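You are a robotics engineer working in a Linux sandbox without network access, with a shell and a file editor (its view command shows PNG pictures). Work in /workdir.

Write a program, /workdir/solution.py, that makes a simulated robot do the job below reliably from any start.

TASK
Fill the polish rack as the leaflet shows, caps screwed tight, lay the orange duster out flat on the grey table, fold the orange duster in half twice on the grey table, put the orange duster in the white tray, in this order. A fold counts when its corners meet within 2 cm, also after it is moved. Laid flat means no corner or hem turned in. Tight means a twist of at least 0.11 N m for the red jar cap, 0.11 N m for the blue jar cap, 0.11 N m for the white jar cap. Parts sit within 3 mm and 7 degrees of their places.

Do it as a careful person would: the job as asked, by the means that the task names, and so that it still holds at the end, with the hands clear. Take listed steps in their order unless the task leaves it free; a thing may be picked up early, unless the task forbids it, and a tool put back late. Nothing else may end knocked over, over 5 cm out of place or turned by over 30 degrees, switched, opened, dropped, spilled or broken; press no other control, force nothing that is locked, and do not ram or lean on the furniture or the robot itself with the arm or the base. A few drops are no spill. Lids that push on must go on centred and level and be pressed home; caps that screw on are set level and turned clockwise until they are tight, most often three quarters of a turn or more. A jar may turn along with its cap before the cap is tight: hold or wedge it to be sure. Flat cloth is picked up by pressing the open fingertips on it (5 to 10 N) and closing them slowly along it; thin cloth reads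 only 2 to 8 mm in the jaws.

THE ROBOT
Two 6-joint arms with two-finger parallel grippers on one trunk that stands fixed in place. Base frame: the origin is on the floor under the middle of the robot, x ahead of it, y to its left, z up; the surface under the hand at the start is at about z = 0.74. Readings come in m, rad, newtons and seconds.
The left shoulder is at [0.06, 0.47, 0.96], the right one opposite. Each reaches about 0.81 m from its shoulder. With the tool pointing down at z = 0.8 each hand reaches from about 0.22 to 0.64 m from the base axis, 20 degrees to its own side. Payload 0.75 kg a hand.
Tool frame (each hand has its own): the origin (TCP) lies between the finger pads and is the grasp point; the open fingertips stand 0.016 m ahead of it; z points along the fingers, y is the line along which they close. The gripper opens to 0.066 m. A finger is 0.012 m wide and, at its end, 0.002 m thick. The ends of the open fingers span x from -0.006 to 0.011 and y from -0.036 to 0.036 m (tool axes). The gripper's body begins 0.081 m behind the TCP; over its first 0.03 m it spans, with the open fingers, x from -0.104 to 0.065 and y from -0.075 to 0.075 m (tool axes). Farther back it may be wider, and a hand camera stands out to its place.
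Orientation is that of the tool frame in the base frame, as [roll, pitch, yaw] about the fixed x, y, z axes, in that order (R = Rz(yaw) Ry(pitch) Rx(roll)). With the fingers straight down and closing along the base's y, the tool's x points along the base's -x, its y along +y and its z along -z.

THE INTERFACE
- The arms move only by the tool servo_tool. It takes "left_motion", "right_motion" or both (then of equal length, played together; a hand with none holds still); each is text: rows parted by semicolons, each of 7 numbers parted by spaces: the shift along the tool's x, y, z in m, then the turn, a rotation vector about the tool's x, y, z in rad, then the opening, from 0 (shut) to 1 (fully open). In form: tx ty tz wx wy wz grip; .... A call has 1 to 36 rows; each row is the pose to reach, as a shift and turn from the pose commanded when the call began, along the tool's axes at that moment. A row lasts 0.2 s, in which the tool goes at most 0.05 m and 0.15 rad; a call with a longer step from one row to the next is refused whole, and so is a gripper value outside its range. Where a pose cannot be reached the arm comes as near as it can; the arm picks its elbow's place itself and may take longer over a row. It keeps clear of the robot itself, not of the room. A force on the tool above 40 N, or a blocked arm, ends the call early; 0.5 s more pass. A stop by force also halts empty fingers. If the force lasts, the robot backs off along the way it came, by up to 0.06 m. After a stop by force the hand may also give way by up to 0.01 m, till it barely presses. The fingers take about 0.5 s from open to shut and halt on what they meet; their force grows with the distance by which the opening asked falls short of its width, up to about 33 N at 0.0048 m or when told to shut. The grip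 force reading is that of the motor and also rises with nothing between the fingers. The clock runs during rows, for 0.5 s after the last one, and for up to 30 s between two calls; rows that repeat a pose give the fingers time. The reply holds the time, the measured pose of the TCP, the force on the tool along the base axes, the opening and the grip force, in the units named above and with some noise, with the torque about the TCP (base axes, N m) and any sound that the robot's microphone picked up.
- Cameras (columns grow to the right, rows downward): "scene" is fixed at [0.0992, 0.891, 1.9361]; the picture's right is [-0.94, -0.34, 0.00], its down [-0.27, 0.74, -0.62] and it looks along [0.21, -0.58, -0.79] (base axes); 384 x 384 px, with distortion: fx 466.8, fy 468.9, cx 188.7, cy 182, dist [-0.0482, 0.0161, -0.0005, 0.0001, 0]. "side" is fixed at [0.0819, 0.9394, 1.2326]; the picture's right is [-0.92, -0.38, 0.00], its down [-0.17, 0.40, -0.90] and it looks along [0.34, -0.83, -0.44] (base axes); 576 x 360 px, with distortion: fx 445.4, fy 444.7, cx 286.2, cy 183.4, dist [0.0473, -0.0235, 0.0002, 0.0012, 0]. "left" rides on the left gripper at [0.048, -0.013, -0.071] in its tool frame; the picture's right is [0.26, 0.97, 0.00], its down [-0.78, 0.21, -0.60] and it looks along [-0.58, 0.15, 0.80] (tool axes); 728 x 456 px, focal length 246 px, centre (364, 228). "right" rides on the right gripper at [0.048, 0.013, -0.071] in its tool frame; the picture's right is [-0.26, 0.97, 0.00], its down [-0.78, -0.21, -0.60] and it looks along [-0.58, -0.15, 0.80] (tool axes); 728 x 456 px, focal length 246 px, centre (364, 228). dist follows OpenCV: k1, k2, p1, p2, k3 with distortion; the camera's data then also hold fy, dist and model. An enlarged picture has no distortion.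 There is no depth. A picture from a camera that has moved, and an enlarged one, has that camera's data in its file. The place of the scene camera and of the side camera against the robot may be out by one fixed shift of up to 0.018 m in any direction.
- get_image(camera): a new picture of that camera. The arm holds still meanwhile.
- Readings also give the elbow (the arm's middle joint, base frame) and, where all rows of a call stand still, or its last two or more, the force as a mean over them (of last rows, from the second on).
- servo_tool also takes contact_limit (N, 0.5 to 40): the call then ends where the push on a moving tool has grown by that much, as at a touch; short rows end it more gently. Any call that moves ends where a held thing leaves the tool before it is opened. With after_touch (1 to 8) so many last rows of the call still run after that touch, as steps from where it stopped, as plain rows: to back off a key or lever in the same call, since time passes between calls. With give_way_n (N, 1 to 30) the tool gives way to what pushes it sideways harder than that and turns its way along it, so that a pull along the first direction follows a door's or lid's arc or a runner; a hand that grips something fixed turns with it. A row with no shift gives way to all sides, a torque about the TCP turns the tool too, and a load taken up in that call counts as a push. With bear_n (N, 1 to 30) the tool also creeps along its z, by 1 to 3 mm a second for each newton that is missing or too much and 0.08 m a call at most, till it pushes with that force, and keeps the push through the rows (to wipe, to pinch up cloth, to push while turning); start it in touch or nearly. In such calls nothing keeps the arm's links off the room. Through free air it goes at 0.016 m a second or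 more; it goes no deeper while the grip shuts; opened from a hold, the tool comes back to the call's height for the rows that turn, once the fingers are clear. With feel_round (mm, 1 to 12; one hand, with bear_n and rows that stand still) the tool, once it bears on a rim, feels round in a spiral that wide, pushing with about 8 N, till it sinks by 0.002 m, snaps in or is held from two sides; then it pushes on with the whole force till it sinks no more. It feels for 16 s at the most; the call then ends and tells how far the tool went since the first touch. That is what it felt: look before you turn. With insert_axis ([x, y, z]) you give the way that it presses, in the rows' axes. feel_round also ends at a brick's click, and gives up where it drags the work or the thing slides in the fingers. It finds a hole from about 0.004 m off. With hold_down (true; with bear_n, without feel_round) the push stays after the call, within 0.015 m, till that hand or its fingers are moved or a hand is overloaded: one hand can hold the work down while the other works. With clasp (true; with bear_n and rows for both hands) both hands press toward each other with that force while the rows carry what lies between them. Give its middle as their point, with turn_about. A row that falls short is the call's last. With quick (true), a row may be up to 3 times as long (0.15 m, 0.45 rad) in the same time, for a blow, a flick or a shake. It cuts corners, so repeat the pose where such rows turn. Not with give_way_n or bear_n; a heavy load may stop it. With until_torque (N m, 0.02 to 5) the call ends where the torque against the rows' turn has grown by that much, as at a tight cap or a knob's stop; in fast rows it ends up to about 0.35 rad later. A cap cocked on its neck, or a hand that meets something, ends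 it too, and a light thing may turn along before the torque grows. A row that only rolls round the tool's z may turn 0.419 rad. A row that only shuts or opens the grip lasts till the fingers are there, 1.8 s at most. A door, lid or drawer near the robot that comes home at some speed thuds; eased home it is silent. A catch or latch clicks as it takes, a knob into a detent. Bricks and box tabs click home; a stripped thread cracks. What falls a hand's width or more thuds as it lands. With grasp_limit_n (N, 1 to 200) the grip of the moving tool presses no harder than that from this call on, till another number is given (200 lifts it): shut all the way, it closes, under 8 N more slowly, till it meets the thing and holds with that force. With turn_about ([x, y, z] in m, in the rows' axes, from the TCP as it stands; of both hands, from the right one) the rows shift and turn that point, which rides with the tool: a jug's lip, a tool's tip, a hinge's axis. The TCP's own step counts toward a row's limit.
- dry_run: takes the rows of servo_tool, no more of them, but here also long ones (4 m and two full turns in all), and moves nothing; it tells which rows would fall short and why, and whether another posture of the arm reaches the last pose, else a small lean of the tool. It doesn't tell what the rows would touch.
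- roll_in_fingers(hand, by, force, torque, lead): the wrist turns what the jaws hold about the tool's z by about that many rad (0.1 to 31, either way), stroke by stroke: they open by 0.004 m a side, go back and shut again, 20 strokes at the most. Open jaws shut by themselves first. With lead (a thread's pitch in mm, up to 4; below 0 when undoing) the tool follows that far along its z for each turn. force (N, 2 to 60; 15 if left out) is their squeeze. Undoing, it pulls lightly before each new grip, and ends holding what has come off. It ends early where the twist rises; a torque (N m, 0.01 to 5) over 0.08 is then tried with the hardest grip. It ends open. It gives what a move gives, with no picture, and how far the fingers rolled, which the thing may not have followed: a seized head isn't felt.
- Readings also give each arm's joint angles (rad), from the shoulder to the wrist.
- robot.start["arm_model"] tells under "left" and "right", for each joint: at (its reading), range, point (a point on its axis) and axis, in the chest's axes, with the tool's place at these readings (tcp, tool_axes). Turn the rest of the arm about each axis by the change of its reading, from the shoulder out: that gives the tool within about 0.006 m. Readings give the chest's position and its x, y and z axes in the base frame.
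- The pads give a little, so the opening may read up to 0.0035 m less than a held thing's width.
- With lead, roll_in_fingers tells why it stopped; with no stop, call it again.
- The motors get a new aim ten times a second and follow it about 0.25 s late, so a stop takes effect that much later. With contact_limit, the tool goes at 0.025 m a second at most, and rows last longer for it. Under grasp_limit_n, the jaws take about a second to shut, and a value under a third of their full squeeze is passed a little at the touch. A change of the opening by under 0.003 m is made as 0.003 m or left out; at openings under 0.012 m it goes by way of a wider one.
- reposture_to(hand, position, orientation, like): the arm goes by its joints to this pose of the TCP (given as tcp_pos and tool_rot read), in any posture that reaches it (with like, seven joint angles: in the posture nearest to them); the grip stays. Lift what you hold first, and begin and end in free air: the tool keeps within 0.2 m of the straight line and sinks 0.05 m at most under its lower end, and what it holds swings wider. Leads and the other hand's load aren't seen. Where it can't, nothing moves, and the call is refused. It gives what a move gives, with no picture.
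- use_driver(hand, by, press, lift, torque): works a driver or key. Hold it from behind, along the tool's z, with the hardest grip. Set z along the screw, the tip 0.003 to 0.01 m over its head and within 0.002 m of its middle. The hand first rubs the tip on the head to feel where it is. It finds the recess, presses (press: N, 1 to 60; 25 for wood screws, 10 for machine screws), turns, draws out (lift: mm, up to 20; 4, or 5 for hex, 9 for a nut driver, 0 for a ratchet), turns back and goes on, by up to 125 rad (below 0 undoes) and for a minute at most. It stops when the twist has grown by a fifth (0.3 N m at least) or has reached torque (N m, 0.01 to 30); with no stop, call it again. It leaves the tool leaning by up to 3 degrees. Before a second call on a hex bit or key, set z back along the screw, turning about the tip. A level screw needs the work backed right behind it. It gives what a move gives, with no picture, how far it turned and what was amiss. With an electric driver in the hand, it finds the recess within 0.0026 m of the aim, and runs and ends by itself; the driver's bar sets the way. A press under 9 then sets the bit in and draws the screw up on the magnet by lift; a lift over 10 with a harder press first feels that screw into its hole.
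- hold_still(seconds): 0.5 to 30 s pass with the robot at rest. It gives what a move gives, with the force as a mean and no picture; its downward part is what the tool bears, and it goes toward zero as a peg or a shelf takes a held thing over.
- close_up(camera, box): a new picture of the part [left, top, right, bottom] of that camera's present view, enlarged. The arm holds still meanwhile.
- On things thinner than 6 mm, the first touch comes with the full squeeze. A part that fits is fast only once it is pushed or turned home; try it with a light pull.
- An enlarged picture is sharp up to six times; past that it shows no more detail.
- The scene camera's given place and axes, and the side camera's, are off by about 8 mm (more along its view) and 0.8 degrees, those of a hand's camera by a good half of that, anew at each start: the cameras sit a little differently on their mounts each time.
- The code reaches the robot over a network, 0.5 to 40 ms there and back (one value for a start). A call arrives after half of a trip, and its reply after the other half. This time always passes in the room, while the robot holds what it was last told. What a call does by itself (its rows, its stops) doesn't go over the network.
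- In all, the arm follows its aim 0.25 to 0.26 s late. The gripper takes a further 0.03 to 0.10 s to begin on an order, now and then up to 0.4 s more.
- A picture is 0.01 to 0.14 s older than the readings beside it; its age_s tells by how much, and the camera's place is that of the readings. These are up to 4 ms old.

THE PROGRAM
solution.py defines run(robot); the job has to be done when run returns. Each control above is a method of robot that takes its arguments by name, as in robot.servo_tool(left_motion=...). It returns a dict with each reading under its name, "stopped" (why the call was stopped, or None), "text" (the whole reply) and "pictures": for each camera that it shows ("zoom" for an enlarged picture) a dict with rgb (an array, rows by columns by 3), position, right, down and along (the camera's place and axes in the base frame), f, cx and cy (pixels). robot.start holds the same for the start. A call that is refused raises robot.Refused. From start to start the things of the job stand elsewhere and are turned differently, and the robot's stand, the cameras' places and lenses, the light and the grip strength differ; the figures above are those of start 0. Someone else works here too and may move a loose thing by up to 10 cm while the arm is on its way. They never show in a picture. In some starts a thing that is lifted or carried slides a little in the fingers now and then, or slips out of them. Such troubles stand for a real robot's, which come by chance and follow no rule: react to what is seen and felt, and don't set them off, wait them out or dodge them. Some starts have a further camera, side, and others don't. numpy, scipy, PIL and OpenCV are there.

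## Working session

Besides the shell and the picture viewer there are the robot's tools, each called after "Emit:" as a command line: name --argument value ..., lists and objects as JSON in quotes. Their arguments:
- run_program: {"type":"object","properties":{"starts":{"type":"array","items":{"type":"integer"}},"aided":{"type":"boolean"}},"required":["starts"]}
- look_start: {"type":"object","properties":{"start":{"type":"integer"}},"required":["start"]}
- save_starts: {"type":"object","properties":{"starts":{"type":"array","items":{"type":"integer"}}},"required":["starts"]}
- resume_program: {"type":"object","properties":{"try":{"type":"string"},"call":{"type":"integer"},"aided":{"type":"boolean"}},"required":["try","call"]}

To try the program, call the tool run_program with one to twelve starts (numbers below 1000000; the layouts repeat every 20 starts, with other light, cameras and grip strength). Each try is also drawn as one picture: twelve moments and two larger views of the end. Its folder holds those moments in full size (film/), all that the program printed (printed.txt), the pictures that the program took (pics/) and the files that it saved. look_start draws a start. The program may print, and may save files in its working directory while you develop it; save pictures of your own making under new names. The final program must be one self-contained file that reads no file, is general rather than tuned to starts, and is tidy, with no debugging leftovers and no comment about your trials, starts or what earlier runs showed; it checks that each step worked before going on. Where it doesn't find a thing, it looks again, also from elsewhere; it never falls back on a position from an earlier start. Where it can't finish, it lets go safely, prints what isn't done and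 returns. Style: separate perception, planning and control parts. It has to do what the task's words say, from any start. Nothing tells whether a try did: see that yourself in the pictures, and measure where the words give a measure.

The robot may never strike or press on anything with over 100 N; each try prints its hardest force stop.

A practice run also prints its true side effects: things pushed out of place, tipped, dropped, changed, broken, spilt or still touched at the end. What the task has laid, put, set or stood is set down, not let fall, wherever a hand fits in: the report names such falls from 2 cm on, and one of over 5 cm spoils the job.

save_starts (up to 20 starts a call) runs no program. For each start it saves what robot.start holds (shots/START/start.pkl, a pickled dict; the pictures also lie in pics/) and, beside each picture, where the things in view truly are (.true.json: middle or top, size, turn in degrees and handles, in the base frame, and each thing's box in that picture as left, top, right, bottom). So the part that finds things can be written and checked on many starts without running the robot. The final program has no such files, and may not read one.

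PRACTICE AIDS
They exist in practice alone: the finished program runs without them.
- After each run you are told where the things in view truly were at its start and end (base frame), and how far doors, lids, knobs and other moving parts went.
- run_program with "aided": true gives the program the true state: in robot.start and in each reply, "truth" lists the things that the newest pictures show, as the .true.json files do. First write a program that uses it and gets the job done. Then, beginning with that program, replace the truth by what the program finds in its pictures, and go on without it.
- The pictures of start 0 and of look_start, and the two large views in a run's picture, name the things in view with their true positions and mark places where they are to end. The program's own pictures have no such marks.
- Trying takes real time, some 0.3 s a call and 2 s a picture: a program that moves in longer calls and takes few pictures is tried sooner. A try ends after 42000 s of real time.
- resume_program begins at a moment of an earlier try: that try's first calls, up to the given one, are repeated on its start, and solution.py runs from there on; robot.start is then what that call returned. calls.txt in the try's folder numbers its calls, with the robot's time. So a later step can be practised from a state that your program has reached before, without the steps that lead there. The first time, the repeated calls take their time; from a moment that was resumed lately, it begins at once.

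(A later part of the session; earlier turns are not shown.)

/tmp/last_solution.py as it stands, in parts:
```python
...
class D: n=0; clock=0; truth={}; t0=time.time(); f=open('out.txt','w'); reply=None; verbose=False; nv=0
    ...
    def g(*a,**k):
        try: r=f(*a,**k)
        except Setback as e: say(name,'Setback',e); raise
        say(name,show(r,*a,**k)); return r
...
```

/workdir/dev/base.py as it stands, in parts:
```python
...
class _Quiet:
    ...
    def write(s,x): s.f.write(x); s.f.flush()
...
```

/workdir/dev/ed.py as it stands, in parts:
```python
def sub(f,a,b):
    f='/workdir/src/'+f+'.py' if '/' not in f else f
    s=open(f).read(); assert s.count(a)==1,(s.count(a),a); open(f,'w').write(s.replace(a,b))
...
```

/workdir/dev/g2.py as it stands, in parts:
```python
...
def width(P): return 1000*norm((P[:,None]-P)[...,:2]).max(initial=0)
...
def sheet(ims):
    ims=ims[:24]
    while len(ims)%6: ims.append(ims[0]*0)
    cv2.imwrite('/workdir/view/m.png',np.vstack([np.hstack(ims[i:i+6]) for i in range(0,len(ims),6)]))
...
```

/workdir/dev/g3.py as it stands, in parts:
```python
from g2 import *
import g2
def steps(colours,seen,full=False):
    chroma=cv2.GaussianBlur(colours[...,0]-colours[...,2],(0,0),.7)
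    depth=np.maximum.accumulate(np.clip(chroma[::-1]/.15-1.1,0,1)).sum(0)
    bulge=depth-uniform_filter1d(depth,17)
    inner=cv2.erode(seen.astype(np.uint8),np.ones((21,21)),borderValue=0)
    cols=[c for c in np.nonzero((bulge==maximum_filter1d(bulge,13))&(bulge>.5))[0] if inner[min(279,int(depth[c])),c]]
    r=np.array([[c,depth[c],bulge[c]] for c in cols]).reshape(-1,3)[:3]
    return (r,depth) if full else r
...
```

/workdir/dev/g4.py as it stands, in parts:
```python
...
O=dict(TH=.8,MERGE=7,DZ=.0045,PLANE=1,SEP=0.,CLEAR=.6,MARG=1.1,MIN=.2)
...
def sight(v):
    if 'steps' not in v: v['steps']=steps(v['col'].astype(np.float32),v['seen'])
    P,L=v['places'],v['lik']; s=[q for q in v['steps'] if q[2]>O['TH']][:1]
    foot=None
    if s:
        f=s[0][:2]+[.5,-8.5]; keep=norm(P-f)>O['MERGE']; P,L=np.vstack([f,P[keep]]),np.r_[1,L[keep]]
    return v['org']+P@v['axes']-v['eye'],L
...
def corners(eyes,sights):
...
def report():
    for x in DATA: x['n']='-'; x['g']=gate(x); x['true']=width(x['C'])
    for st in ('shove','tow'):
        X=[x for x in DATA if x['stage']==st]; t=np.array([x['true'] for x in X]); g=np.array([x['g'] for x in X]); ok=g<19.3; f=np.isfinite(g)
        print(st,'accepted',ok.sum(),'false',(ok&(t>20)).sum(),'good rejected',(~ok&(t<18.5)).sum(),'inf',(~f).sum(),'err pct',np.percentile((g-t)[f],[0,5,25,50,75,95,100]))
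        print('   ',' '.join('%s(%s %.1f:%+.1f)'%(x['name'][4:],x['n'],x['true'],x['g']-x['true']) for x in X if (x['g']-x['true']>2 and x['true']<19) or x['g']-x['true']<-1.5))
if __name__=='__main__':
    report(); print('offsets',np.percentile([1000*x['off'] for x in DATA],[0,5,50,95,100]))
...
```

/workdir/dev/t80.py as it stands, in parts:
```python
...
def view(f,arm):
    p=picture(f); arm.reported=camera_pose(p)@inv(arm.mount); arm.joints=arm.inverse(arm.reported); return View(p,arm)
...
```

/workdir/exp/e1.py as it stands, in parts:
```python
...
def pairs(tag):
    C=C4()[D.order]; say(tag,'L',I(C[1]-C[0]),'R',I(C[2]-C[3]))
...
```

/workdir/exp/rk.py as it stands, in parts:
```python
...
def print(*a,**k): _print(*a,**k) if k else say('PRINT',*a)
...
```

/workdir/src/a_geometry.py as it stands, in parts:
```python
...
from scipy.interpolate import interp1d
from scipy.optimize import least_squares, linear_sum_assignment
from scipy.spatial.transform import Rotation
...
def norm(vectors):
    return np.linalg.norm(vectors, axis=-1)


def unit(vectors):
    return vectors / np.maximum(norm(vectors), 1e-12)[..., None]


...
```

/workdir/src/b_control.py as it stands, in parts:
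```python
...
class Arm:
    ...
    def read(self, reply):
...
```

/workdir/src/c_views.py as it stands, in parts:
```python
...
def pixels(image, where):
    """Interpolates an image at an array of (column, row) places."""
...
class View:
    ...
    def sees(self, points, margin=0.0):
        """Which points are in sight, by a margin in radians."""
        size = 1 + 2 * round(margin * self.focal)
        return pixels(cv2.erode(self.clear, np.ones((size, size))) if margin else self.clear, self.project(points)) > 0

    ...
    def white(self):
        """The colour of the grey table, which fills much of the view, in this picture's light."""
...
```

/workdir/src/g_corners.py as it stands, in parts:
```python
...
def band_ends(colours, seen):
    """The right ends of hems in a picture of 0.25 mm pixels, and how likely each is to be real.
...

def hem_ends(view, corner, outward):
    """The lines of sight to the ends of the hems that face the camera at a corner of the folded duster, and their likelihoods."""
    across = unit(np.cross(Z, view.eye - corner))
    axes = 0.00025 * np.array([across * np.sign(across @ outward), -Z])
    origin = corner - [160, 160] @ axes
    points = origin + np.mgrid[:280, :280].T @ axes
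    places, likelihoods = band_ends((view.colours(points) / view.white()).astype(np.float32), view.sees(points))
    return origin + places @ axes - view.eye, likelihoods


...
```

View /workdir/view/m.png

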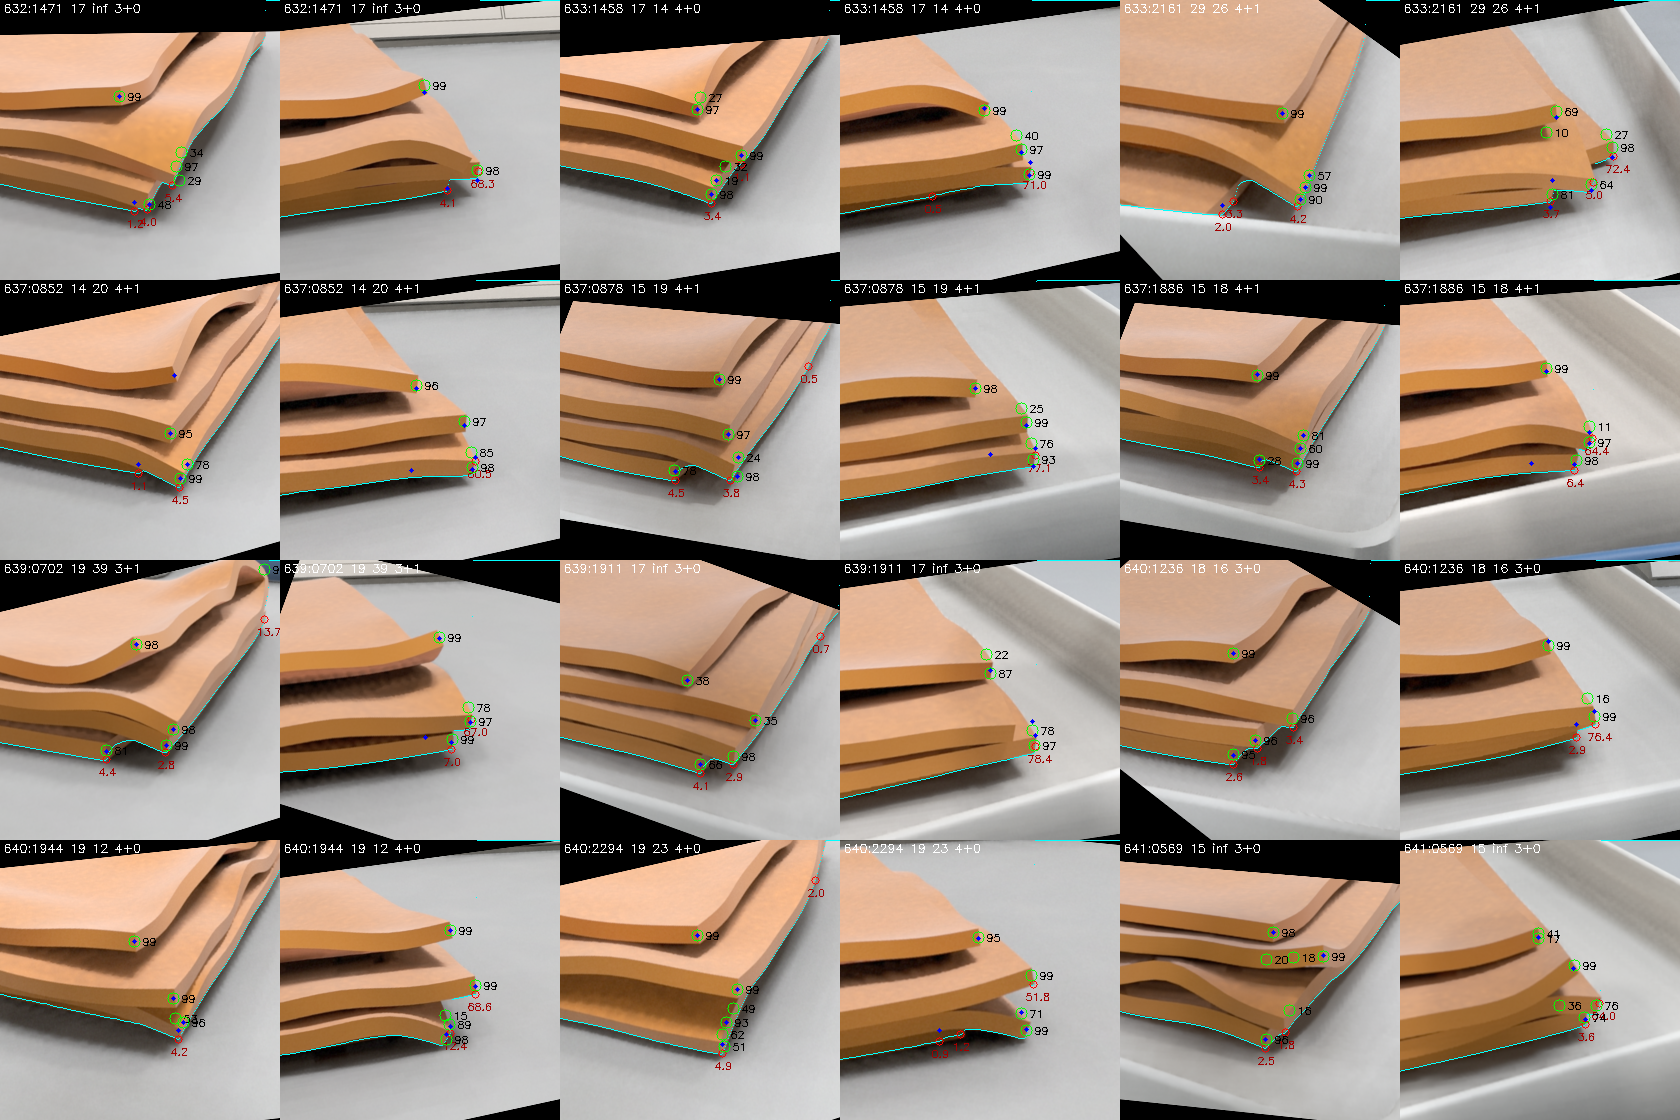

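```bash
cd /workdir/dev && cat > g5.py <<'EOF'
from g4 import *
O['PLANE']=0
real=[];ghost=[]
for x in DATA:
    S=[sight(v) for v in x['vs']]; eyes=[v['eye'] for v in x['vs']]; P,pairs,off=corners(eyes,S); C=x['C']
    best=max(((np.exp(-(norm((P-P[i]+C[j])[:,None]-C).min(0)/.002)**2).sum(),i,j) for i in range(len(P)) for j in range(4))); Q=P-P[best[1]]+C[best[2]]
    d=norm(Q[:,None]-C); a,b=linear_sum_assignment(np.minimum(d,.004))
    for i,j in zip(a,b):
        sep=min([1000*norm(P[i]-P[k]) for k in range(len(P)) if P[k,2]<P[i,2]]+[99]); l=(S[0][1][pairs[i][0]],S[1][1][pairs[i][1]])
        (real if d[i,j]<.003 else ghost).append((sep,*l,x['name'][4:]))
print('ghost',' '.join('%.1f/%.2f/%.2f(%s)'%g for g in sorted(ghost)))
print('real',len(real),' '.join('%.1f/%.2f/%.2f'%g[:3] for g in sorted(real) if g[0]<5.5))
far=[(x['name'][4:],p.round(),round(l,2)) for x in DATA for v in x['vs'] for p,l in zip(v['places'],v['lik']) if l>.5 and (p[1]<45 or p[0]>235 or p[0]<85 or p[1]>225)]; print(far)
EOF
python3 g5.py
```

```text
ghost 2.9/0.85/0.90(636:1157) 2.9/0.99/0.61(633:1180) 3.1/0.96/1.00(640:1944) 3.1/0.98/1.00(633:0567) 3.2/0.82/0.12(637:1886) 3.4/0.41/1.00(641:1559) 3.4/0.56/0.29(650:1031) 3.4/0.63/0.17(650:1237) 3.4/0.36/1.00(637:1859) 3.5/0.22/0.63(635:1106) 3.6/0.49/1.00(632:2084) 3.6/0.24/0.55(641:2014) 3.6/0.29/0.83(633:1486) 3.6/0.31/0.24(639:1348) 3.7/0.88/1.00(636:1184) 3.7/0.63/1.00(639:2126) 3.8/0.55/0.87(644:1113) 3.9/0.19/1.00(633:1458) 3.9/0.70/1.00(632:1076) 4.0/0.55/1.00(633:1317) 4.0/0.64/1.00(650:2283) 4.1/0.78/1.00(637:0852) 4.2/0.17/0.58(650:1483) 4.8/0.24/1.00(637:0878) 4.9/0.93/0.71(640:2294) 5.9/0.95/1.00(641:1531) 7.1/1.00/1.00(644:1694) 7.2/0.07/0.73(650:2311) 7.9/0.97/0.91(637:1859) 8.0/0.39/1.00(639:1884) 8.2/1.00/1.00(633:2335) 9.2/0.95/0.75(641:2045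) 9.4/1.00/1.00(641:1739) 9.5/0.79/1.00(641:1710) 9.9/1.00/1.00(635:1757) 10.1/1.00/0.77(639:1378) 10.1/0.08/1.00(632:1674) 10.1/1.00/1.00(634:1436) 10.4/0.93/1.00(635:0703) 10.5/0.61/0.27(650:1265) 10.6/0.57/0.98(633:2161) 10.7/0.10/0.48(635:1131) 11.0/0.62/0.20(640:1044) 11.4/1.00/0.81(633:1486) 12.3/1.00/0.67(632:1050) 13.2/0.98/0.40(632:1497) 14.3/0.97/1.00(632:0896) 15.6/0.98/1.00(639:1378) 19.1/1.00/0.98(633:2130) 19.4/0.38/0.87(639:1911) 20.5/0.79/1.00(641:1710) 20.9/0.64/0.15(644:1448) 22.0/1.00/1.00(640:2294) 22.3/1.00/1.00(641:2279) 24.3/1.00/0.97(632:1497) 99.0/0.22/1.00(641:1084) 99.0/0.68/1.00(637:1421) 99.0/0.96/1.00(639:1378) 99.0/0.96/1.00(641:1739) 99.0/0.98/1.00(633:2335) 99.0/0.99/1.00(635:1757) 99.0/0.99/1.00(634:1436) 99.0/1.00/0.12(644:2326) 99.0/1.00/0.26(644:0794) 99.0/1.00/0.46(650:1914) 99.0/1.00/0.47(644:1088) 99.0/1.00/0.69(632:0896) 99.0/1.00/0.72(633:1347) 99.0/1.00/0.84(640:1970) 99.0/1.00/0.96(637:1223) 99.0/1.00/0.97(644:2112) 99.0/1.00/0.98(632:1674) 99.0/1.00/1.00(637:0596) 99.0/1.00/1.00(638:1429) 99.0/1.00/1.00(644:1719)
real 534 2.6/1.00/1.00 4.0/0.99/0.39 4.5/0.93/0.96 5.4/0.98/0.99
[('632:1050', array([262.,   7.]), np.float64(1.0)), ('632:1050', array([266.,  17.]), np.float64(0.9)), ('632:1333', array([ 85., 123.]), np.float64(0.94)), ('633:1180', array([84., 91.]), np.float64(0.58)), ('636:1523', array([ 84., 112.]), np.float64(0.94)), ('638:1233', array([235., 107.]), np.float64(1.0)), ('639:0552', array([268.,  13.]), np.float64(0.99)), ('639:0702', array([264.,   9.]), np.float64(0.97)), ('639:1185', array([263.,   4.]), np.float64(0.79)), ('641:2014', array([269.,   2.]), np.float64(0.72))]
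```

```bash
cd /workdir/dev && cat > g6.py <<'EOF'
import g4
from g4 import *
O.update(SEP=.005,DZ=.003,RAD=160,SP=.005,MARG=1.)
for a in sys.argv[1:]:
    if '=' in a: O[a.split('=')[0]]=float(a.split('=')[1])
def corners(eyes,sights):
    (rays_a, likely_a), (rays_b, likely_b), (eye_a, eye_b) = *sights, eyes
    crossing = np.cross(rays_a[:, None], rays_b)[..., 2:]
    on_a = eye_a + rays_a[:, None] * np.cross(eye_b - eye_a, rays_b)[:, 2:] / crossing
    on_b = eye_b + rays_b * np.cross(eye_b - eye_a, rays_a)[:, None, 2:] / crossing
    best = 0.0, []
    for offset in np.arange(-0.005, 0.0051, 0.0005):
        merits = np.sqrt(np.outer(likely_a, likely_b)) / (1 + (((on_a - on_b)[..., 2] - offset) / 0.0015) ** 4)
        total,points=-(offset / 0.008) ** 2,[]
        for pair in sorted(zip(*linear_sum_assignment(merits, maximize=True)), key=lambda pair: -merits[pair]):
            if merits[pair]>O['MIN'] and len(points)<4 and all(norm(on_a[pair]-p)>O['SEP'] for p in points):
                total+=merits[pair]; points.append(on_a[pair])
        if total > best[0]: best = total, points
    return np.reshape(best[1],(-1,3))
def gate(x):
    S=[sight(v) for v in x['vs']]; eyes=[v['eye'] for v in x['vs']]
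    S=[(r[m],l[m]) for (r,l),e in zip(S,eyes) for m in [norm(r+e-x['c'])<O['RAD']/4000]]
    P=corners(eyes,S); x['P']=P; x['n']=str(len(P))
    clear=[r[l>O['CLEAR']] for r,l in S]
    if len(P)==3:
        extra=[]
        for e,(rays,l) in zip(eyes,S):
            for i,r in enumerate(rays):
                if l[i]>O['CLEAR'] and norm(np.cross(P-e,unit(r))).min()>O['SP']:
                    extra.append(e+r*(P[:,2].min()-O['DZ']-e[2])/r[2] if i==0 and O['PLANE'] else e+unit(r)*((P.mean(0)-e)@unit(r))); x['n']+='fe'[i>0]
        x['P']=P=np.vstack([P,*extra])
    if len(P)<4: return np.inf
    return max(width(g) for g in [P]+[r*(1 if x['n']=='4' else O['MARG']) for r in clear])
g4.gate=gate
if __name__=='__main__':
    report()
    import collections; E=collections.defaultdict(list)
    for x in DATA: E[x['n']].append(x['g']-x['true'])
    for k in E: print(k,len(E[k]),np.sort(E[k]) if k!='4' else np.percentile(E[k],[0,2,10,50,90,98,100]))
    B=[x for x in DATA if (x['g']-x['true']>3 and x['true']<19) or x['g']-x['true']<-2]; print(len(B))
    sheet([pic(x,k,x['P'],'%.0f %s'%(x['g'],x['n'])) for x in B for k in (0,1)])
EOF
python3 g6.py PLANE=0 MARG=1.1; python3 g6.py DZ=.002; python3 g6.py
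```

```text
shove accepted 58 false 0 good rejected 8 inf 13 err pct [-2.1 -1.1 -0.4  0.2  0.7  2.1  6.5]
    633:1458(3 16.6:+inf) 635:1106(3e 17.9:-2.1) 636:1157(3 15.6:+inf) 637:1859(3 17.0:+inf) 639:1348(3 16.4:+inf) 639:1884(3 14.8:+inf) 640:2294(3e 18.9:+6.5) 641:2251(3e 18.0:+2.1) 644:2112(3 18.1:+inf) 650:1237(3 17.3:+inf)
tow accepted 45 false 0 good rejected 2 inf 5 err pct [-8.6 -1.2 -0.4  0.1  0.7  2.1  2.3]
    633:2161(4 29.4:-8.6) 637:0878(3f 15.2:+2.3) 639:1911(3 17.0:+inf) 640:1236(3e 18.4:-2.0) 640:1970(4 15.6:-1.9)
3f 35 [-0.7 -0.5 -0.5 -0.5 -0.4 -0.3 -0.3 -0.3 -0.2 -0.2  0.   0.   0.1  0.2  0.2  0.3  0.4  0.4  0.5  0.7  0.7  0.7  0.8  1.3  1.4  1.4  1.4  1.4  1.7  1.8  1.9  2.2  2.2  2.3  2.9]
3ee 1 [0.7]
3 18 [inf inf inf inf inf inf inf inf inf inf inf inf inf inf inf inf inf inf]
4 98 [-8.6 -1.5 -0.8 -0.   0.8  1.8  2.8]
3e 14 [-2.1 -2.  -1.2 -0.4  0.5  0.5  0.6  1.2  1.8  1.8  1.8  2.1  2.3  6.5]
11
shove accepted 57 false 0 good rejected 9 inf 13 err pct [-2.1 -1.2 -0.4  0.1  0.5  2.7  5.5]
    633:1458(3 16.6:+inf) 635:1106(3e 17.9:-2.1) 636:1157(3 15.6:+inf) 637:1859(3 17.0:+inf) 639:1348(3 16.4:+inf) 639:1884(3 14.8:+inf) 640:2294(3e 18.9:+4.8) 644:1234(3f 16.8:+4.5) 644:1909(3f 16.3:+5.5) 644:2112(3 18.1:+inf) 650:1031(3f 14.3:+2.7) 650:1237(3 17.3:+inf)
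tow accepted 46 false 0 good rejected 2 inf 5 err pct [-8.6 -1.2 -0.4  0.1  0.5  1.5  2.9]
    633:2161(4 29.4:-8.6) 639:1911(3 17.0:+inf) 640:1236(3e 18.4:-2.0) 640:1970(4 15.6:-1.9) 650:2311(3f 17.5:+2.9)
3f 35 [-1.5 -1.  -0.8 -0.7 -0.6 -0.5 -0.5 -0.4 -0.4 -0.3 -0.3  0.   0.   0.1  0.1  0.2  0.2  0.2  0.2  0.3  0.3  0.4  0.5  0.6  0.6  0.7  0.8  0.9  1.4  1.6  2.6  2.7  2.9  4.5  5.5]
3ee 1 [-0.7]
3 18 [inf inf inf inf inf inf inf inf inf inf inf inf inf inf inf inf inf inf]
4 98 [-8.6 -1.5 -0.8 -0.   0.8  1.8  2.8]
3e 14 [-2.1 -2.  -1.2 -1.  -0.4 -0.1  0.1  0.2  0.4  0.5  0.8  1.4  1.8  4.8]
13
shove accepted 58 false 0 good rejected 8 inf 13 err pct [-2.1 -1.1 -0.4  0.1  0.5  2.3  4.8]
    632:1649(3f 15.8:+2.8) 633:1458(3 16.6:+inf) 635:1106(3e 17.9:-2.1) 636:1157(3 15.6:+inf) 637:1859(3 17.0:+inf) 639:1348(3 16.4:+inf) 639:1884(3 14.8:+inf) 640:2294(3e 18.9:+4.8) 644:1234(3f 16.8:+2.1) 644:1909(3f 16.3:+3.1) 644:2112(3 18.1:+inf) 650:1237(3 17.3:+inf)
tow accepted 47 false 0 good rejected 1 inf 5 err pct [-8.6 -1.2 -0.4  0.1  0.5  1.3  1.8]
    633:2161(4 29.4:-8.6) 639:1911(3 17.0:+inf) 640:1236(3e 18.4:-2.0) 640:1970(4 15.6:-1.9)
3f 35 [-1.  -0.8 -0.7 -0.5 -0.5 -0.4 -0.4 -0.4 -0.3 -0.3  0.   0.   0.1  0.2  0.2  0.2  0.2  0.2  0.3  0.3  0.4  0.5  0.6  0.6  0.6  0.7  0.8  0.9  1.1  1.7  1.7  1.8  2.1  2.8  3.1]
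3ee 1 [-0.7]
3 18 [inf inf inf inf inf inf inf inf inf inf inf inf inf inf inf inf inf inf]
4 98 [-8.6 -1.5 -0.8 -0.   0.8  1.8  2.8]
3e 14 [-2.1 -2.  -1.2 -1.  -0.4 -0.1  0.1  0.2  0.4  0.5  0.8  1.4  1.8  4.8]
12
```

View /workdir/view/m.png

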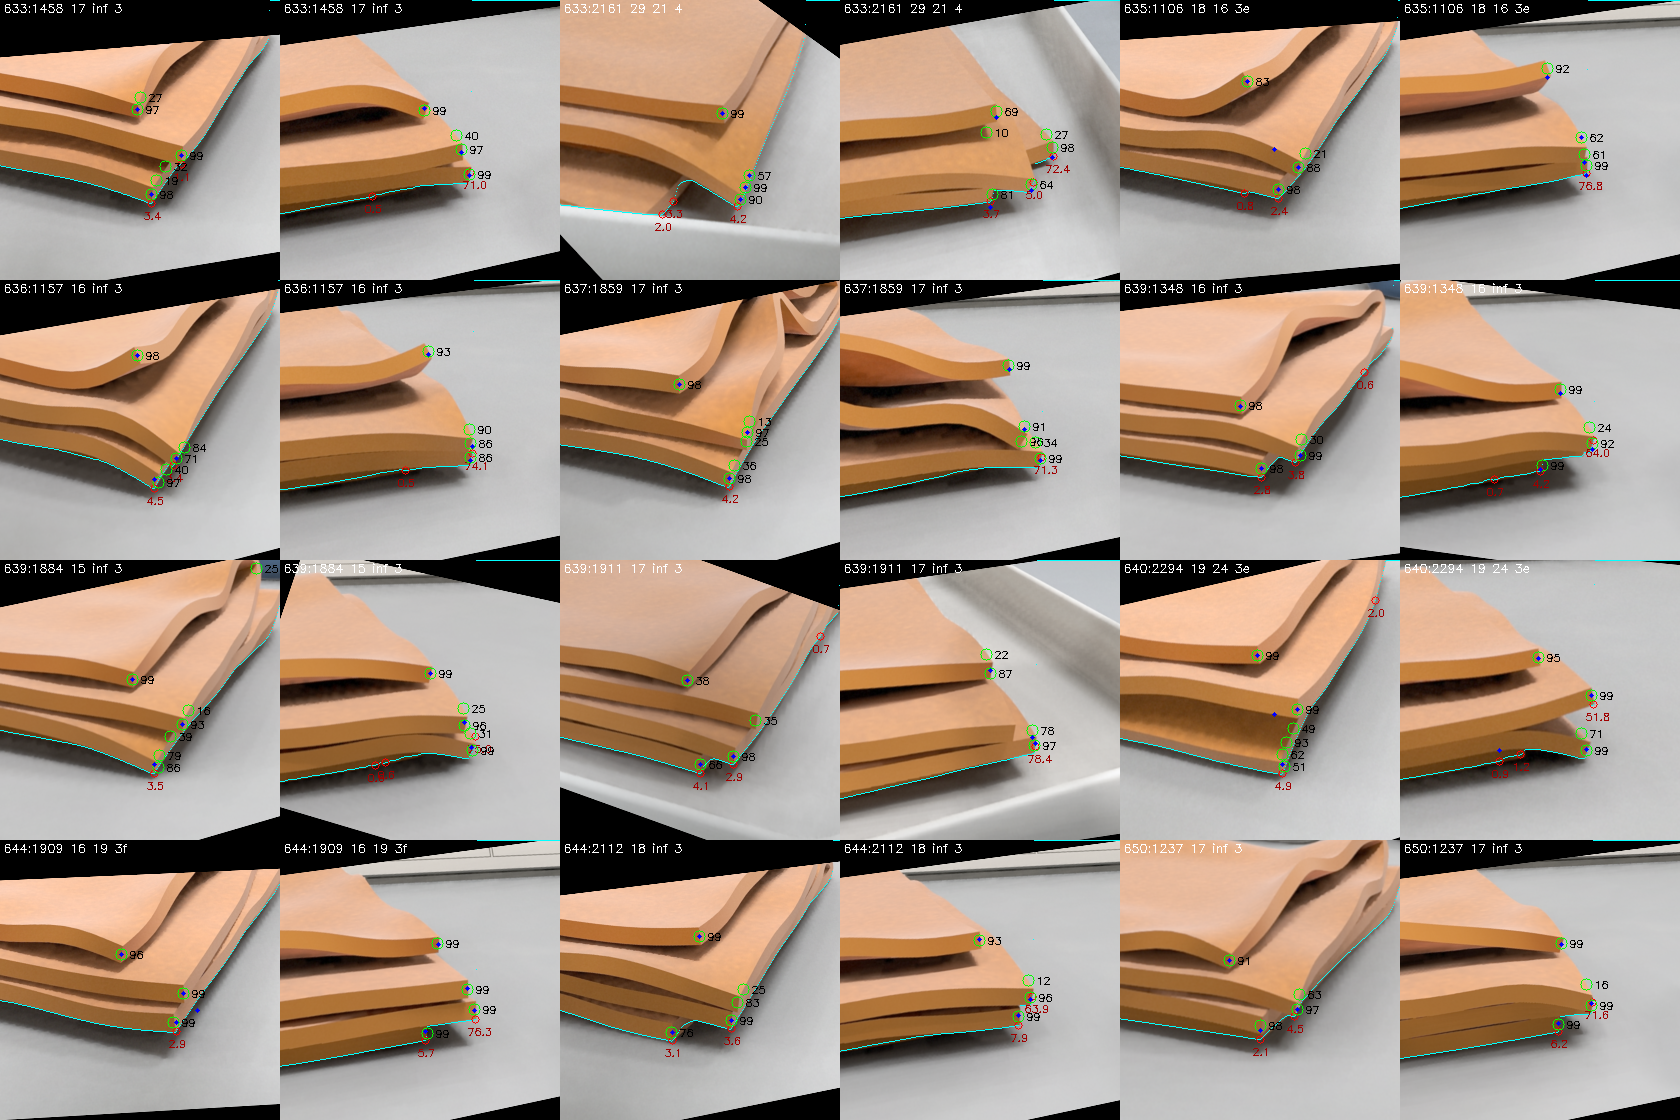

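```bash
cd /workdir/dev && sed -i 's|np.clip(chroma\[::-1\]/.15-1.1,0,1)|np.clip(chroma[::-1]/CH[0]-CH[1],0,1)|; s|^import g2$|import g2,os; CH=eval(os.environ.get("CH",".15,1.1"))|' g3.py && for ch in .1,1 .08,1 .06,1.5 .06,1; do echo CH $ch; CH=$ch python3 g6.py PLANE=0 MARG=1.1 | head -4; done
```

```text
CH .1,1
shove accepted 58 false 0 good rejected 8 inf 15 err pct [-2.1 -1.2 -0.4  0.1  0.5  1.9  2.9]
    633:1458(3 16.6:+inf) 635:1106(3fe 17.9:-2.1) 636:1157(3 15.6:+inf) 637:1859(3 17.0:+inf) 639:0702(3 19.0:+inf) 639:1348(3 16.4:+inf) 639:1884(3 14.8:+inf) 639:2126(4 21.1:-1.7) 641:2251(3e 18.0:+2.1) 644:2112(3 18.1:+inf) 650:1237(3 17.3:+inf)
tow accepted 46 false 0 good rejected 1 inf 5 err pct [-8.6 -1.2 -0.4  0.1  0.7  2.   2.4]
    633:2161(4 29.4:-8.6) 637:0878(3f 15.2:+2.4) 639:1911(3 17.0:+inf) 640:1236(3e 18.4:-2.0) 640:1970(4 15.6:-1.9)
CH .08,1
shove accepted 58 false 0 good rejected 8 inf 15 err pct [-2.6 -1.1 -0.4  0.1  0.6  1.9  2.9]
    633:1458(3 16.6:+inf) 635:1106(3ee 17.9:-2.6) 636:1157(3 15.6:+inf) 637:1859(3 17.0:+inf) 639:0702(3 19.0:+inf) 639:1348(3 16.4:+inf) 639:1884(3 14.8:+inf) 640:2294(4 18.9:-1.8) 641:2251(3e 18.0:+2.1) 644:2112(3 18.1:+inf) 650:1237(3 17.3:+inf)
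tow accepted 41 false 0 good rejected 6 inf 3 err pct [-8.9 -1.5 -0.4  0.2  1.1 11.7 33.6]
    632:1076(4 24.2:-3.3) 633:0597(4 17.8:+6.5) 633:1486(3ff 17.5:+33.6) 633:2161(4 29.4:-8.9) 636:0811(4 18.8:+6.9) 637:0596(4 16.3:+22.6) 637:0878(3f 15.2:+2.4) 637:1886(4 15.0:+11.1) 639:1911(4 17.0:+2.5) 640:1236(3e 18.4:-2.0) 640:1970(4 15.6:-1.9)
CH .06,1.5
shove accepted 59 false 0 good rejected 7 inf 13 err pct [-1.6 -1.  -0.4  0.1  0.7  1.9  2.9]
    633:1458(3 16.6:+inf) 636:1157(3 15.6:+inf) 637:1859(3 17.0:+inf) 639:0702(3 19.0:+inf) 639:1348(3 16.4:+inf) 639:1884(3 14.8:+inf) 640:2294(4 18.9:-1.6) 641:2251(3e 18.0:+2.1) 644:2112(3 18.1:+inf)
tow accepted 42 false 0 good rejected 5 inf 2 err pct [-8.6 -1.4 -0.4  0.2  1.2 15.6 33.8]
    632:1076(4 24.2:-3.6) 633:0597(4 17.8:+24.5) 633:1486(3ff 17.5:+33.8) 633:2161(4 29.4:-8.6) 636:2179(3f 15.7:+11.1) 637:0596(4 16.3:+22.6) 637:0878(3f 15.2:+2.4) 639:1911(4 17.0:+2.5) 640:1236(3e 18.4:-2.0) 640:1970(4 15.6:-1.9)
CH .06,1
shove accepted 61 false 0 good rejected 5 inf 11 err pct [-1.8 -1.1 -0.4  0.1  0.7  1.8  2.9]
    633:1458(3 16.6:+inf) 636:1157(3 15.6:+inf) 637:1859(3 17.0:+inf) 638:1233(3e 19.0:+2.6) 639:0702(3 19.0:+inf) 639:1884(3 14.8:+inf) 640:2294(4 18.9:-1.8) 641:2251(3e 18.0:+2.1)
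tow accepted 31 false 0 good rejected 14 inf 5 err pct [-1.9 -0.8 -0.1  0.5 12.  28.6 33.8]
    632:1674(3 15.0:+inf) 633:0597(4 17.8:+23.5) 633:1486(3ff 17.5:+33.8) 633:2335(4 17.5:+10.4) 634:1239(3ef 16.6:+27.9) 634:1436(4 18.9:+19.5) 636:0811(3ff 18.8:+20.0) 636:1184(4 16.3:+21.3) 636:2179(3ef 15.7:+28.7) 637:0878(3f 15.2:+2.5) 637:1223(4 18.0:+26.8) 637:1636(3ff 18.2:+24.1) 637:1886(4 15.0:+25.4) 638:1429(3fe 17.1:+26.6) 639:1911(4 17.0:+2.5) 640:1236(2 18.4:+inf) 640:1970(4 15.6:-1.9) 640:2324(3ff 18.6:+28.7) 641:1559(4 17.0:+10.1)
```

```bash
cd /workdir/dev && sed -i 's|colours\[...,0\]-colours\[...,2\]|colours[...,0]-CH[2]*colours[...,2]|' g3.py && for ch in .1,1,1.3 .1,.5,1.3 .05,1,1.3 .04,.75,1.4; do echo CH $ch; CH=$ch python3 g6.py PLANE=0 MARG=1.1 | head -4; done
```

```text
CH .1,1,1.3
shove accepted 59 false 0 good rejected 8 inf 13 err pct [-2.6 -1.2 -0.4  0.1  0.6  1.8  2.9]
    633:1458(3 16.6:+inf) 635:1106(3ee 17.9:-2.6) 636:1157(3 15.6:+inf) 637:1859(3 17.0:+inf) 639:1348(3 16.4:+inf) 639:1884(3 14.8:+inf) 641:2251(3e 18.0:+2.1) 644:2112(3 18.1:+inf) 650:1237(3 17.3:+inf)
tow accepted 46 false 0 good rejected 1 inf 6 err pct [-8.6 -1.2 -0.4  0.1  0.7  1.8  2.6]
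    633:2161(4 29.4:-8.6) 637:0878(3f 15.2:+2.6) 639:1911(3 17.0:+inf) 640:1236(3e 18.4:-2.0) 640:1970(4 15.6:-1.9)
CH .1,.5,1.3
shove accepted 60 false 0 good rejected 8 inf 12 err pct [-2.6 -1.2 -0.4  0.1  0.7  1.8  2.9]
    633:1458(3 16.6:+inf) 635:1106(3ee 17.9:-2.6) 636:1157(3 15.6:+inf) 637:1859(3 17.0:+inf) 639:1348(3 16.4:+inf) 639:1884(3 14.8:+inf) 640:2294(4 18.9:-1.8) 641:2251(3e 18.0:+2.1) 644:2112(3 18.1:+inf) 650:1237(3 17.3:+inf)
tow accepted 41 false 0 good rejected 6 inf 5 err pct [-8.9 -1.2 -0.4  0.2  1.1 11.7 26.6]
    633:0597(3 17.8:+inf) 633:1486(3ff 17.5:+12.8) 633:2161(4 29.4:-8.9) 635:1442(3ff 18.1:+26.6) 636:0811(3ff 18.8:+10.8) 637:0878(3f 15.2:+2.6) 637:1886(4 15.0:+9.1) 638:0585(4 17.0:+20.2) 639:1911(4 17.0:+2.5) 640:1236(3e 18.4:-2.0) 640:1970(4 15.6:-1.9)
CH .05,1,1.3
shove accepted 58 false 0 good rejected 7 inf 13 err pct [-2.6 -1.1 -0.4  0.1  0.7  1.8  2.9]
    633:1458(3 16.6:+inf) 635:1106(3ee 17.9:-2.6) 636:1157(3 15.6:+inf) 637:1859(3 17.0:+inf) 639:0702(3 19.0:+inf) 639:1348(3 16.4:+inf) 639:1884(3 14.8:+inf) 639:2126(4 21.1:-1.7) 640:2294(4 18.9:-1.8) 641:2251(3e 18.0:+2.1) 644:2112(3 18.1:+inf)
tow accepted 25 false 0 good rejected 19 inf 2 err pct [-8.9 -1.1  0.   1.1 13.9 27.3 33.7]
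    632:1674(3f 15.0:+30.7) 633:0597(3f 17.8:+22.4) 633:1486(3ff 17.5:+33.7) 633:2161(4 29.4:-8.9) 634:1436(4 18.9:+6.6) 635:0730(4 17.5:+20.9) 635:1131(3ff 17.7:+27.7) 635:1442(3ff 18.1:+26.9) 635:1785(3ef 17.1:+21.2) 636:0811(3ff 18.8:+19.7) 636:2179(3ef 15.7:+24.5) 637:0878(3ff 15.2:+33.1) 637:1223(4 18.0:+27.1) 637:1886(4 15.0:+18.1) 638:0585(4 17.0:+20.2) 638:1429(4 17.1:+4.9) 639:1911(4 17.0:+2.5) 640:1236(3e 18.4:-2.0) 640:1970(4 15.6:-1.9) 640:2324(3 18.6:+inf) 641:1559(4 17.0:+10.1) 644:1719(3e 18.0:+14.5) 650:0884(4 18.1:+15.1) 650:1060(4 17.1:+3.9) 650:1914(4 16.1:+15.3)
CH .04,.75,1.4
shove accepted 60 false 0 good rejected 6 inf 9 err pct [-2.6 -1.1 -0.4  0.1  0.7  2.2 26.8]
    633:1458(3 16.6:+inf) 635:1106(3ee 17.9:-2.6) 636:1157(3 15.6:+inf) 637:1859(3 17.0:+inf) 639:1884(3 14.8:+inf) 639:2126(4 21.1:-1.7) 640:2294(4 18.9:-2.1) 641:2251(3e 18.0:+2.1) 644:2112(3 18.1:+inf)
tow accepted 18 false 0 good rejected 26 inf 3 err pct [-8.9 -0.8  0.2  5.2 21.8 28.7 33.9]
    632:1674(3f 15.0:+30.7) 633:0597(3f 17.8:+22.4) 633:1486(3ff 17.5:+33.9) 633:2161(4 29.4:-8.9) 633:2335(4 17.5:+22.7) 634:1239(3ef 16.6:+28.2) 635:1131(3ff 17.7:+28.1) 635:1442(3ff 18.1:+26.6) 635:1785(3ef 17.1:+20.1) 636:0811(3ff 18.8:+19.7) 636:2179(3ef 15.7:+24.5) 637:0596(4 16.3:+18.3) 637:0878(3ee 15.2:+32.9) 637:1223(4 18.0:+27.1) 637:1886(4 15.0:+18.4) 638:0585(4 17.0:+19.7) 638:1429(4 17.1:+5.1) 639:1378(4 13.6:+13.3) 639:1911(3e 17.0:+2.5) 640:1236(2 18.4:+inf) 640:1821(4 18.0:+25.5) 640:1970(4 15.6:-1.9) 640:2324(4 18.6:+23.4) 641:1114(3ff 15.7:+28.7) 644:0644(4 18.0:+23.5) 644:1719(3e 18.0:+14.0) 644:2326(4 14.4:+12.5) 650:0884(4 18.1:+15.1) 650:1060(4 17.1:+3.9)
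```

```bash
cd /workdir && cp -r src dev/src_before127 && python3 - <<'EOF'
exec(open('dev/ed.py').read())
f='src/g_corners.py'
s=open(f).read()
a=s.index('def hem_ends(')
s=s[:a]+'''def lowest_end(colours, seen):
    """The end of the lowest hem in such a picture, if any: where the outline first steps up, even if only a sliver shows."""
    tint = cv2.GaussianBlur(colours[..., 0] - colours[..., 2], (0, 0), 0.7)
    rows = np.maximum.accumulate(np.clip(tint[::-1] / 0.15 - 1.1, 0, 1)).sum(axis=0)
    bulge = rows - uniform_filter1d(rows, 17)
    steps = np.column_stack([np.arange(len(rows)) + 0.5, rows])[(bulge == maximum_filter1d(bulge, 13)) & (bulge > 0.8)]
    return [step - [0, 8.5] for step in steps if pixels(seen, step)][:1]


def hem_ends(view, corner, outward):
    """The lines of sight to the ends of the hems that face the camera at a corner of the folded duster, and their likelihoods."""
    across = unit(np.cross(Z, view.eye - corner))
    axes = 0.00025 * np.array([across * np.sign(across @ outward), -Z])
    origin = corner - [160, 160] @ axes
    points = origin + np.mgrid[:280, :280].T @ axes
    colours = (view.colours(points) / view.white()).astype(np.float32)
    seen = cv2.erode((view.sees(points) & (norm(points - corner) < 0.043)).astype(np.uint8), np.ones((21, 21)), borderValue=0)
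    places, likelihoods = band_ends(colours, seen)
    for place in lowest_end(colours, seen):
        others = norm(places - place) > 7
        places, likelihoods = np.vstack([place, places[others]]), np.append(1, likelihoods[others])
    return origin + places @ axes - view.eye, likelihoods


def layer_corners(views, sights):
    """Up to four distinct points at which lines of sight from two views meet; one view may be a little too high or low."""
    (rays_a, likely_a), (rays_b, likely_b), (eye_a, eye_b) = *sights, (view.eye for view in views)
    crossing = np.cross(rays_a[:, None], rays_b)[..., 2:]
    on_a = eye_a + rays_a[:, None] * np.cross(eye_b - eye_a, rays_b)[:, 2:] / crossing
    on_b = eye_b + rays_b * np.cross(eye_b - eye_a, rays_a)[:, None, 2:] / crossing
    best = 0.0, []
    for offset in np.arange(-0.005, 0.0051, 0.0005):
        merits = np.sqrt(np.outer(likely_a, likely_b)) / (1 + (((on_a - on_b)[..., 2] - offset) / 0.0015) ** 4)
        total, points = -(offset / 0.008) ** 2, []
        for pair in sorted(zip(*linear_sum_assignment(merits, maximize=True)), key=lambda pair: -merits[pair]):
            if merits[pair] > 0.2 and len(points) < 4 and all(norm(on_a[pair] - point) > 0.005 for point in points):
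                total, points = total + merits[pair], [*points, on_a[pair]]
        if total > best[0]:
            best = total, points
    return np.reshape(best[1], (-1, 3))


def layer_gap(views, corner, outward):
    """The greatest level distance between the corners of the folded duster's layers.

    It is infinite unless all four corners show, three of them in both views. What only one view shows counts with a margin.
    """
    sights = [hem_ends(view, corner, outward) for view in views]
    corners, clear = layer_corners(views, sights), [rays[likelihoods > 0.6] for rays, likelihoods in sights]
    one_more = any((norm(np.cross(corners - view.eye, unit(ray))) > 0.005).all() for view, rays in zip(views, clear) for ray in rays)
    if len(corners) + one_more < 4:
        return np.inf
    groups = [corners] + [rays * (1 if len(corners) == 4 else 1.1) for rays in clear]
    return max(norm((points[:, None] - points)[..., :2]).max(initial=0) for points in groups)


'''
open(f,'w').write(s)
sub('src/a_geometry.py','from scipy.optimize','from scipy.ndimage import maximum_filter1d, uniform_filter1d\nfrom scipy.optimize')
EOF
rm -f /tmp/ends.pkl; time python3 dev/t90.py '12*' '(true<18.5 and g>19.3) or g<true-1.5'; cat dev/ed.py; cat dev/t86.py | head -40
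```

```text
def sub(f,a,b):
    f='/workdir/src/'+f+'.py' if '/' not in f else f
    s=open(f).read(); assert s.count(a)==1,(s.count(a),a); open(f,'w').write(s.replace(a,b))
def between(f,a,b,new):
    f='/workdir/src/'+f+'.py' if '/' not in f else f
    s=open(f).read(); i=s.index(a); j=s.index(b,i+1) if b else len(s); open(f,'w').write(s[:i]+new+s[j:])
import sys; sys.path.insert(0,'/workdir/dev'); from t52 import *
np.set_printoptions(precision=1,suppress=True,linewidth=200)
for run in sys.argv[1:]:
    R=[r for r in rows(run) if 'shove' in r]
    P=np.array([r['par'] for r in R]); 
    V=1000*np.array([[*r['L'][:2],*r['R'][:2],*offs(r['shove'])[0],*offs(r['shove'])[1],offs(r['shove'])[2],offs(r['tow'])[2] if 'tow' in r else np.nan] for r in R])
    print(run,len(R),'pass',np.mean((V[:,-2]<19.3)&(V[:,-1]<19)).round(2),'   Lx Ly Rx Ry o2 o3 o4 s2 s3 s4 M Mtow')
    for j in range(P.shape[1]):
        for v in np.unique(P[:,j]):
            m=P[:,j]==v; print(' par',j,v,m.sum(),np.nanmedian(V[m],0),'pass %.2f'%np.mean((V[m,-2]<19.3)&(V[m,-1]<19)))
Traceback (most recent call last):
  File "/workdir/dev/t90.py", line 7, in <module>
    P,w=both(V,c,t); n=len(P); true=width(C); o=t+np.cross(Z,t); g=1000*t65.layer_gap([V[20],V[110]],c,o); rows.append((stage,n,true,g,name))
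        ~~~~^^^^^^^
  File "/workdir/dev/t65.py", line 13, in both
    vs=[V[20],V[110]]; o=t+np.cross(Z,t); S=[hem_ends(v,c,o) for v in vs]; return layer_corners(vs,S),max(width(r[l>.6]) for r,l in S)
                                             ~~~~~~~~^^^^^^^
  File "/workdir/dev/t65.py", line 9, in hem_ends
    if k not in CACHE: CACHE[k]=_he(v,c,o)
                                ~~~^^^^^^^
  File "src", line 1189, in hem_ends
  File "src", line 1177, in lowest_end
  File "src", line 451, in pixels
TypeError: reshape() takes exactly 1 argument (0 given)

real	0m0.999s
user	0m1.028s
sys	0m0.108s
```

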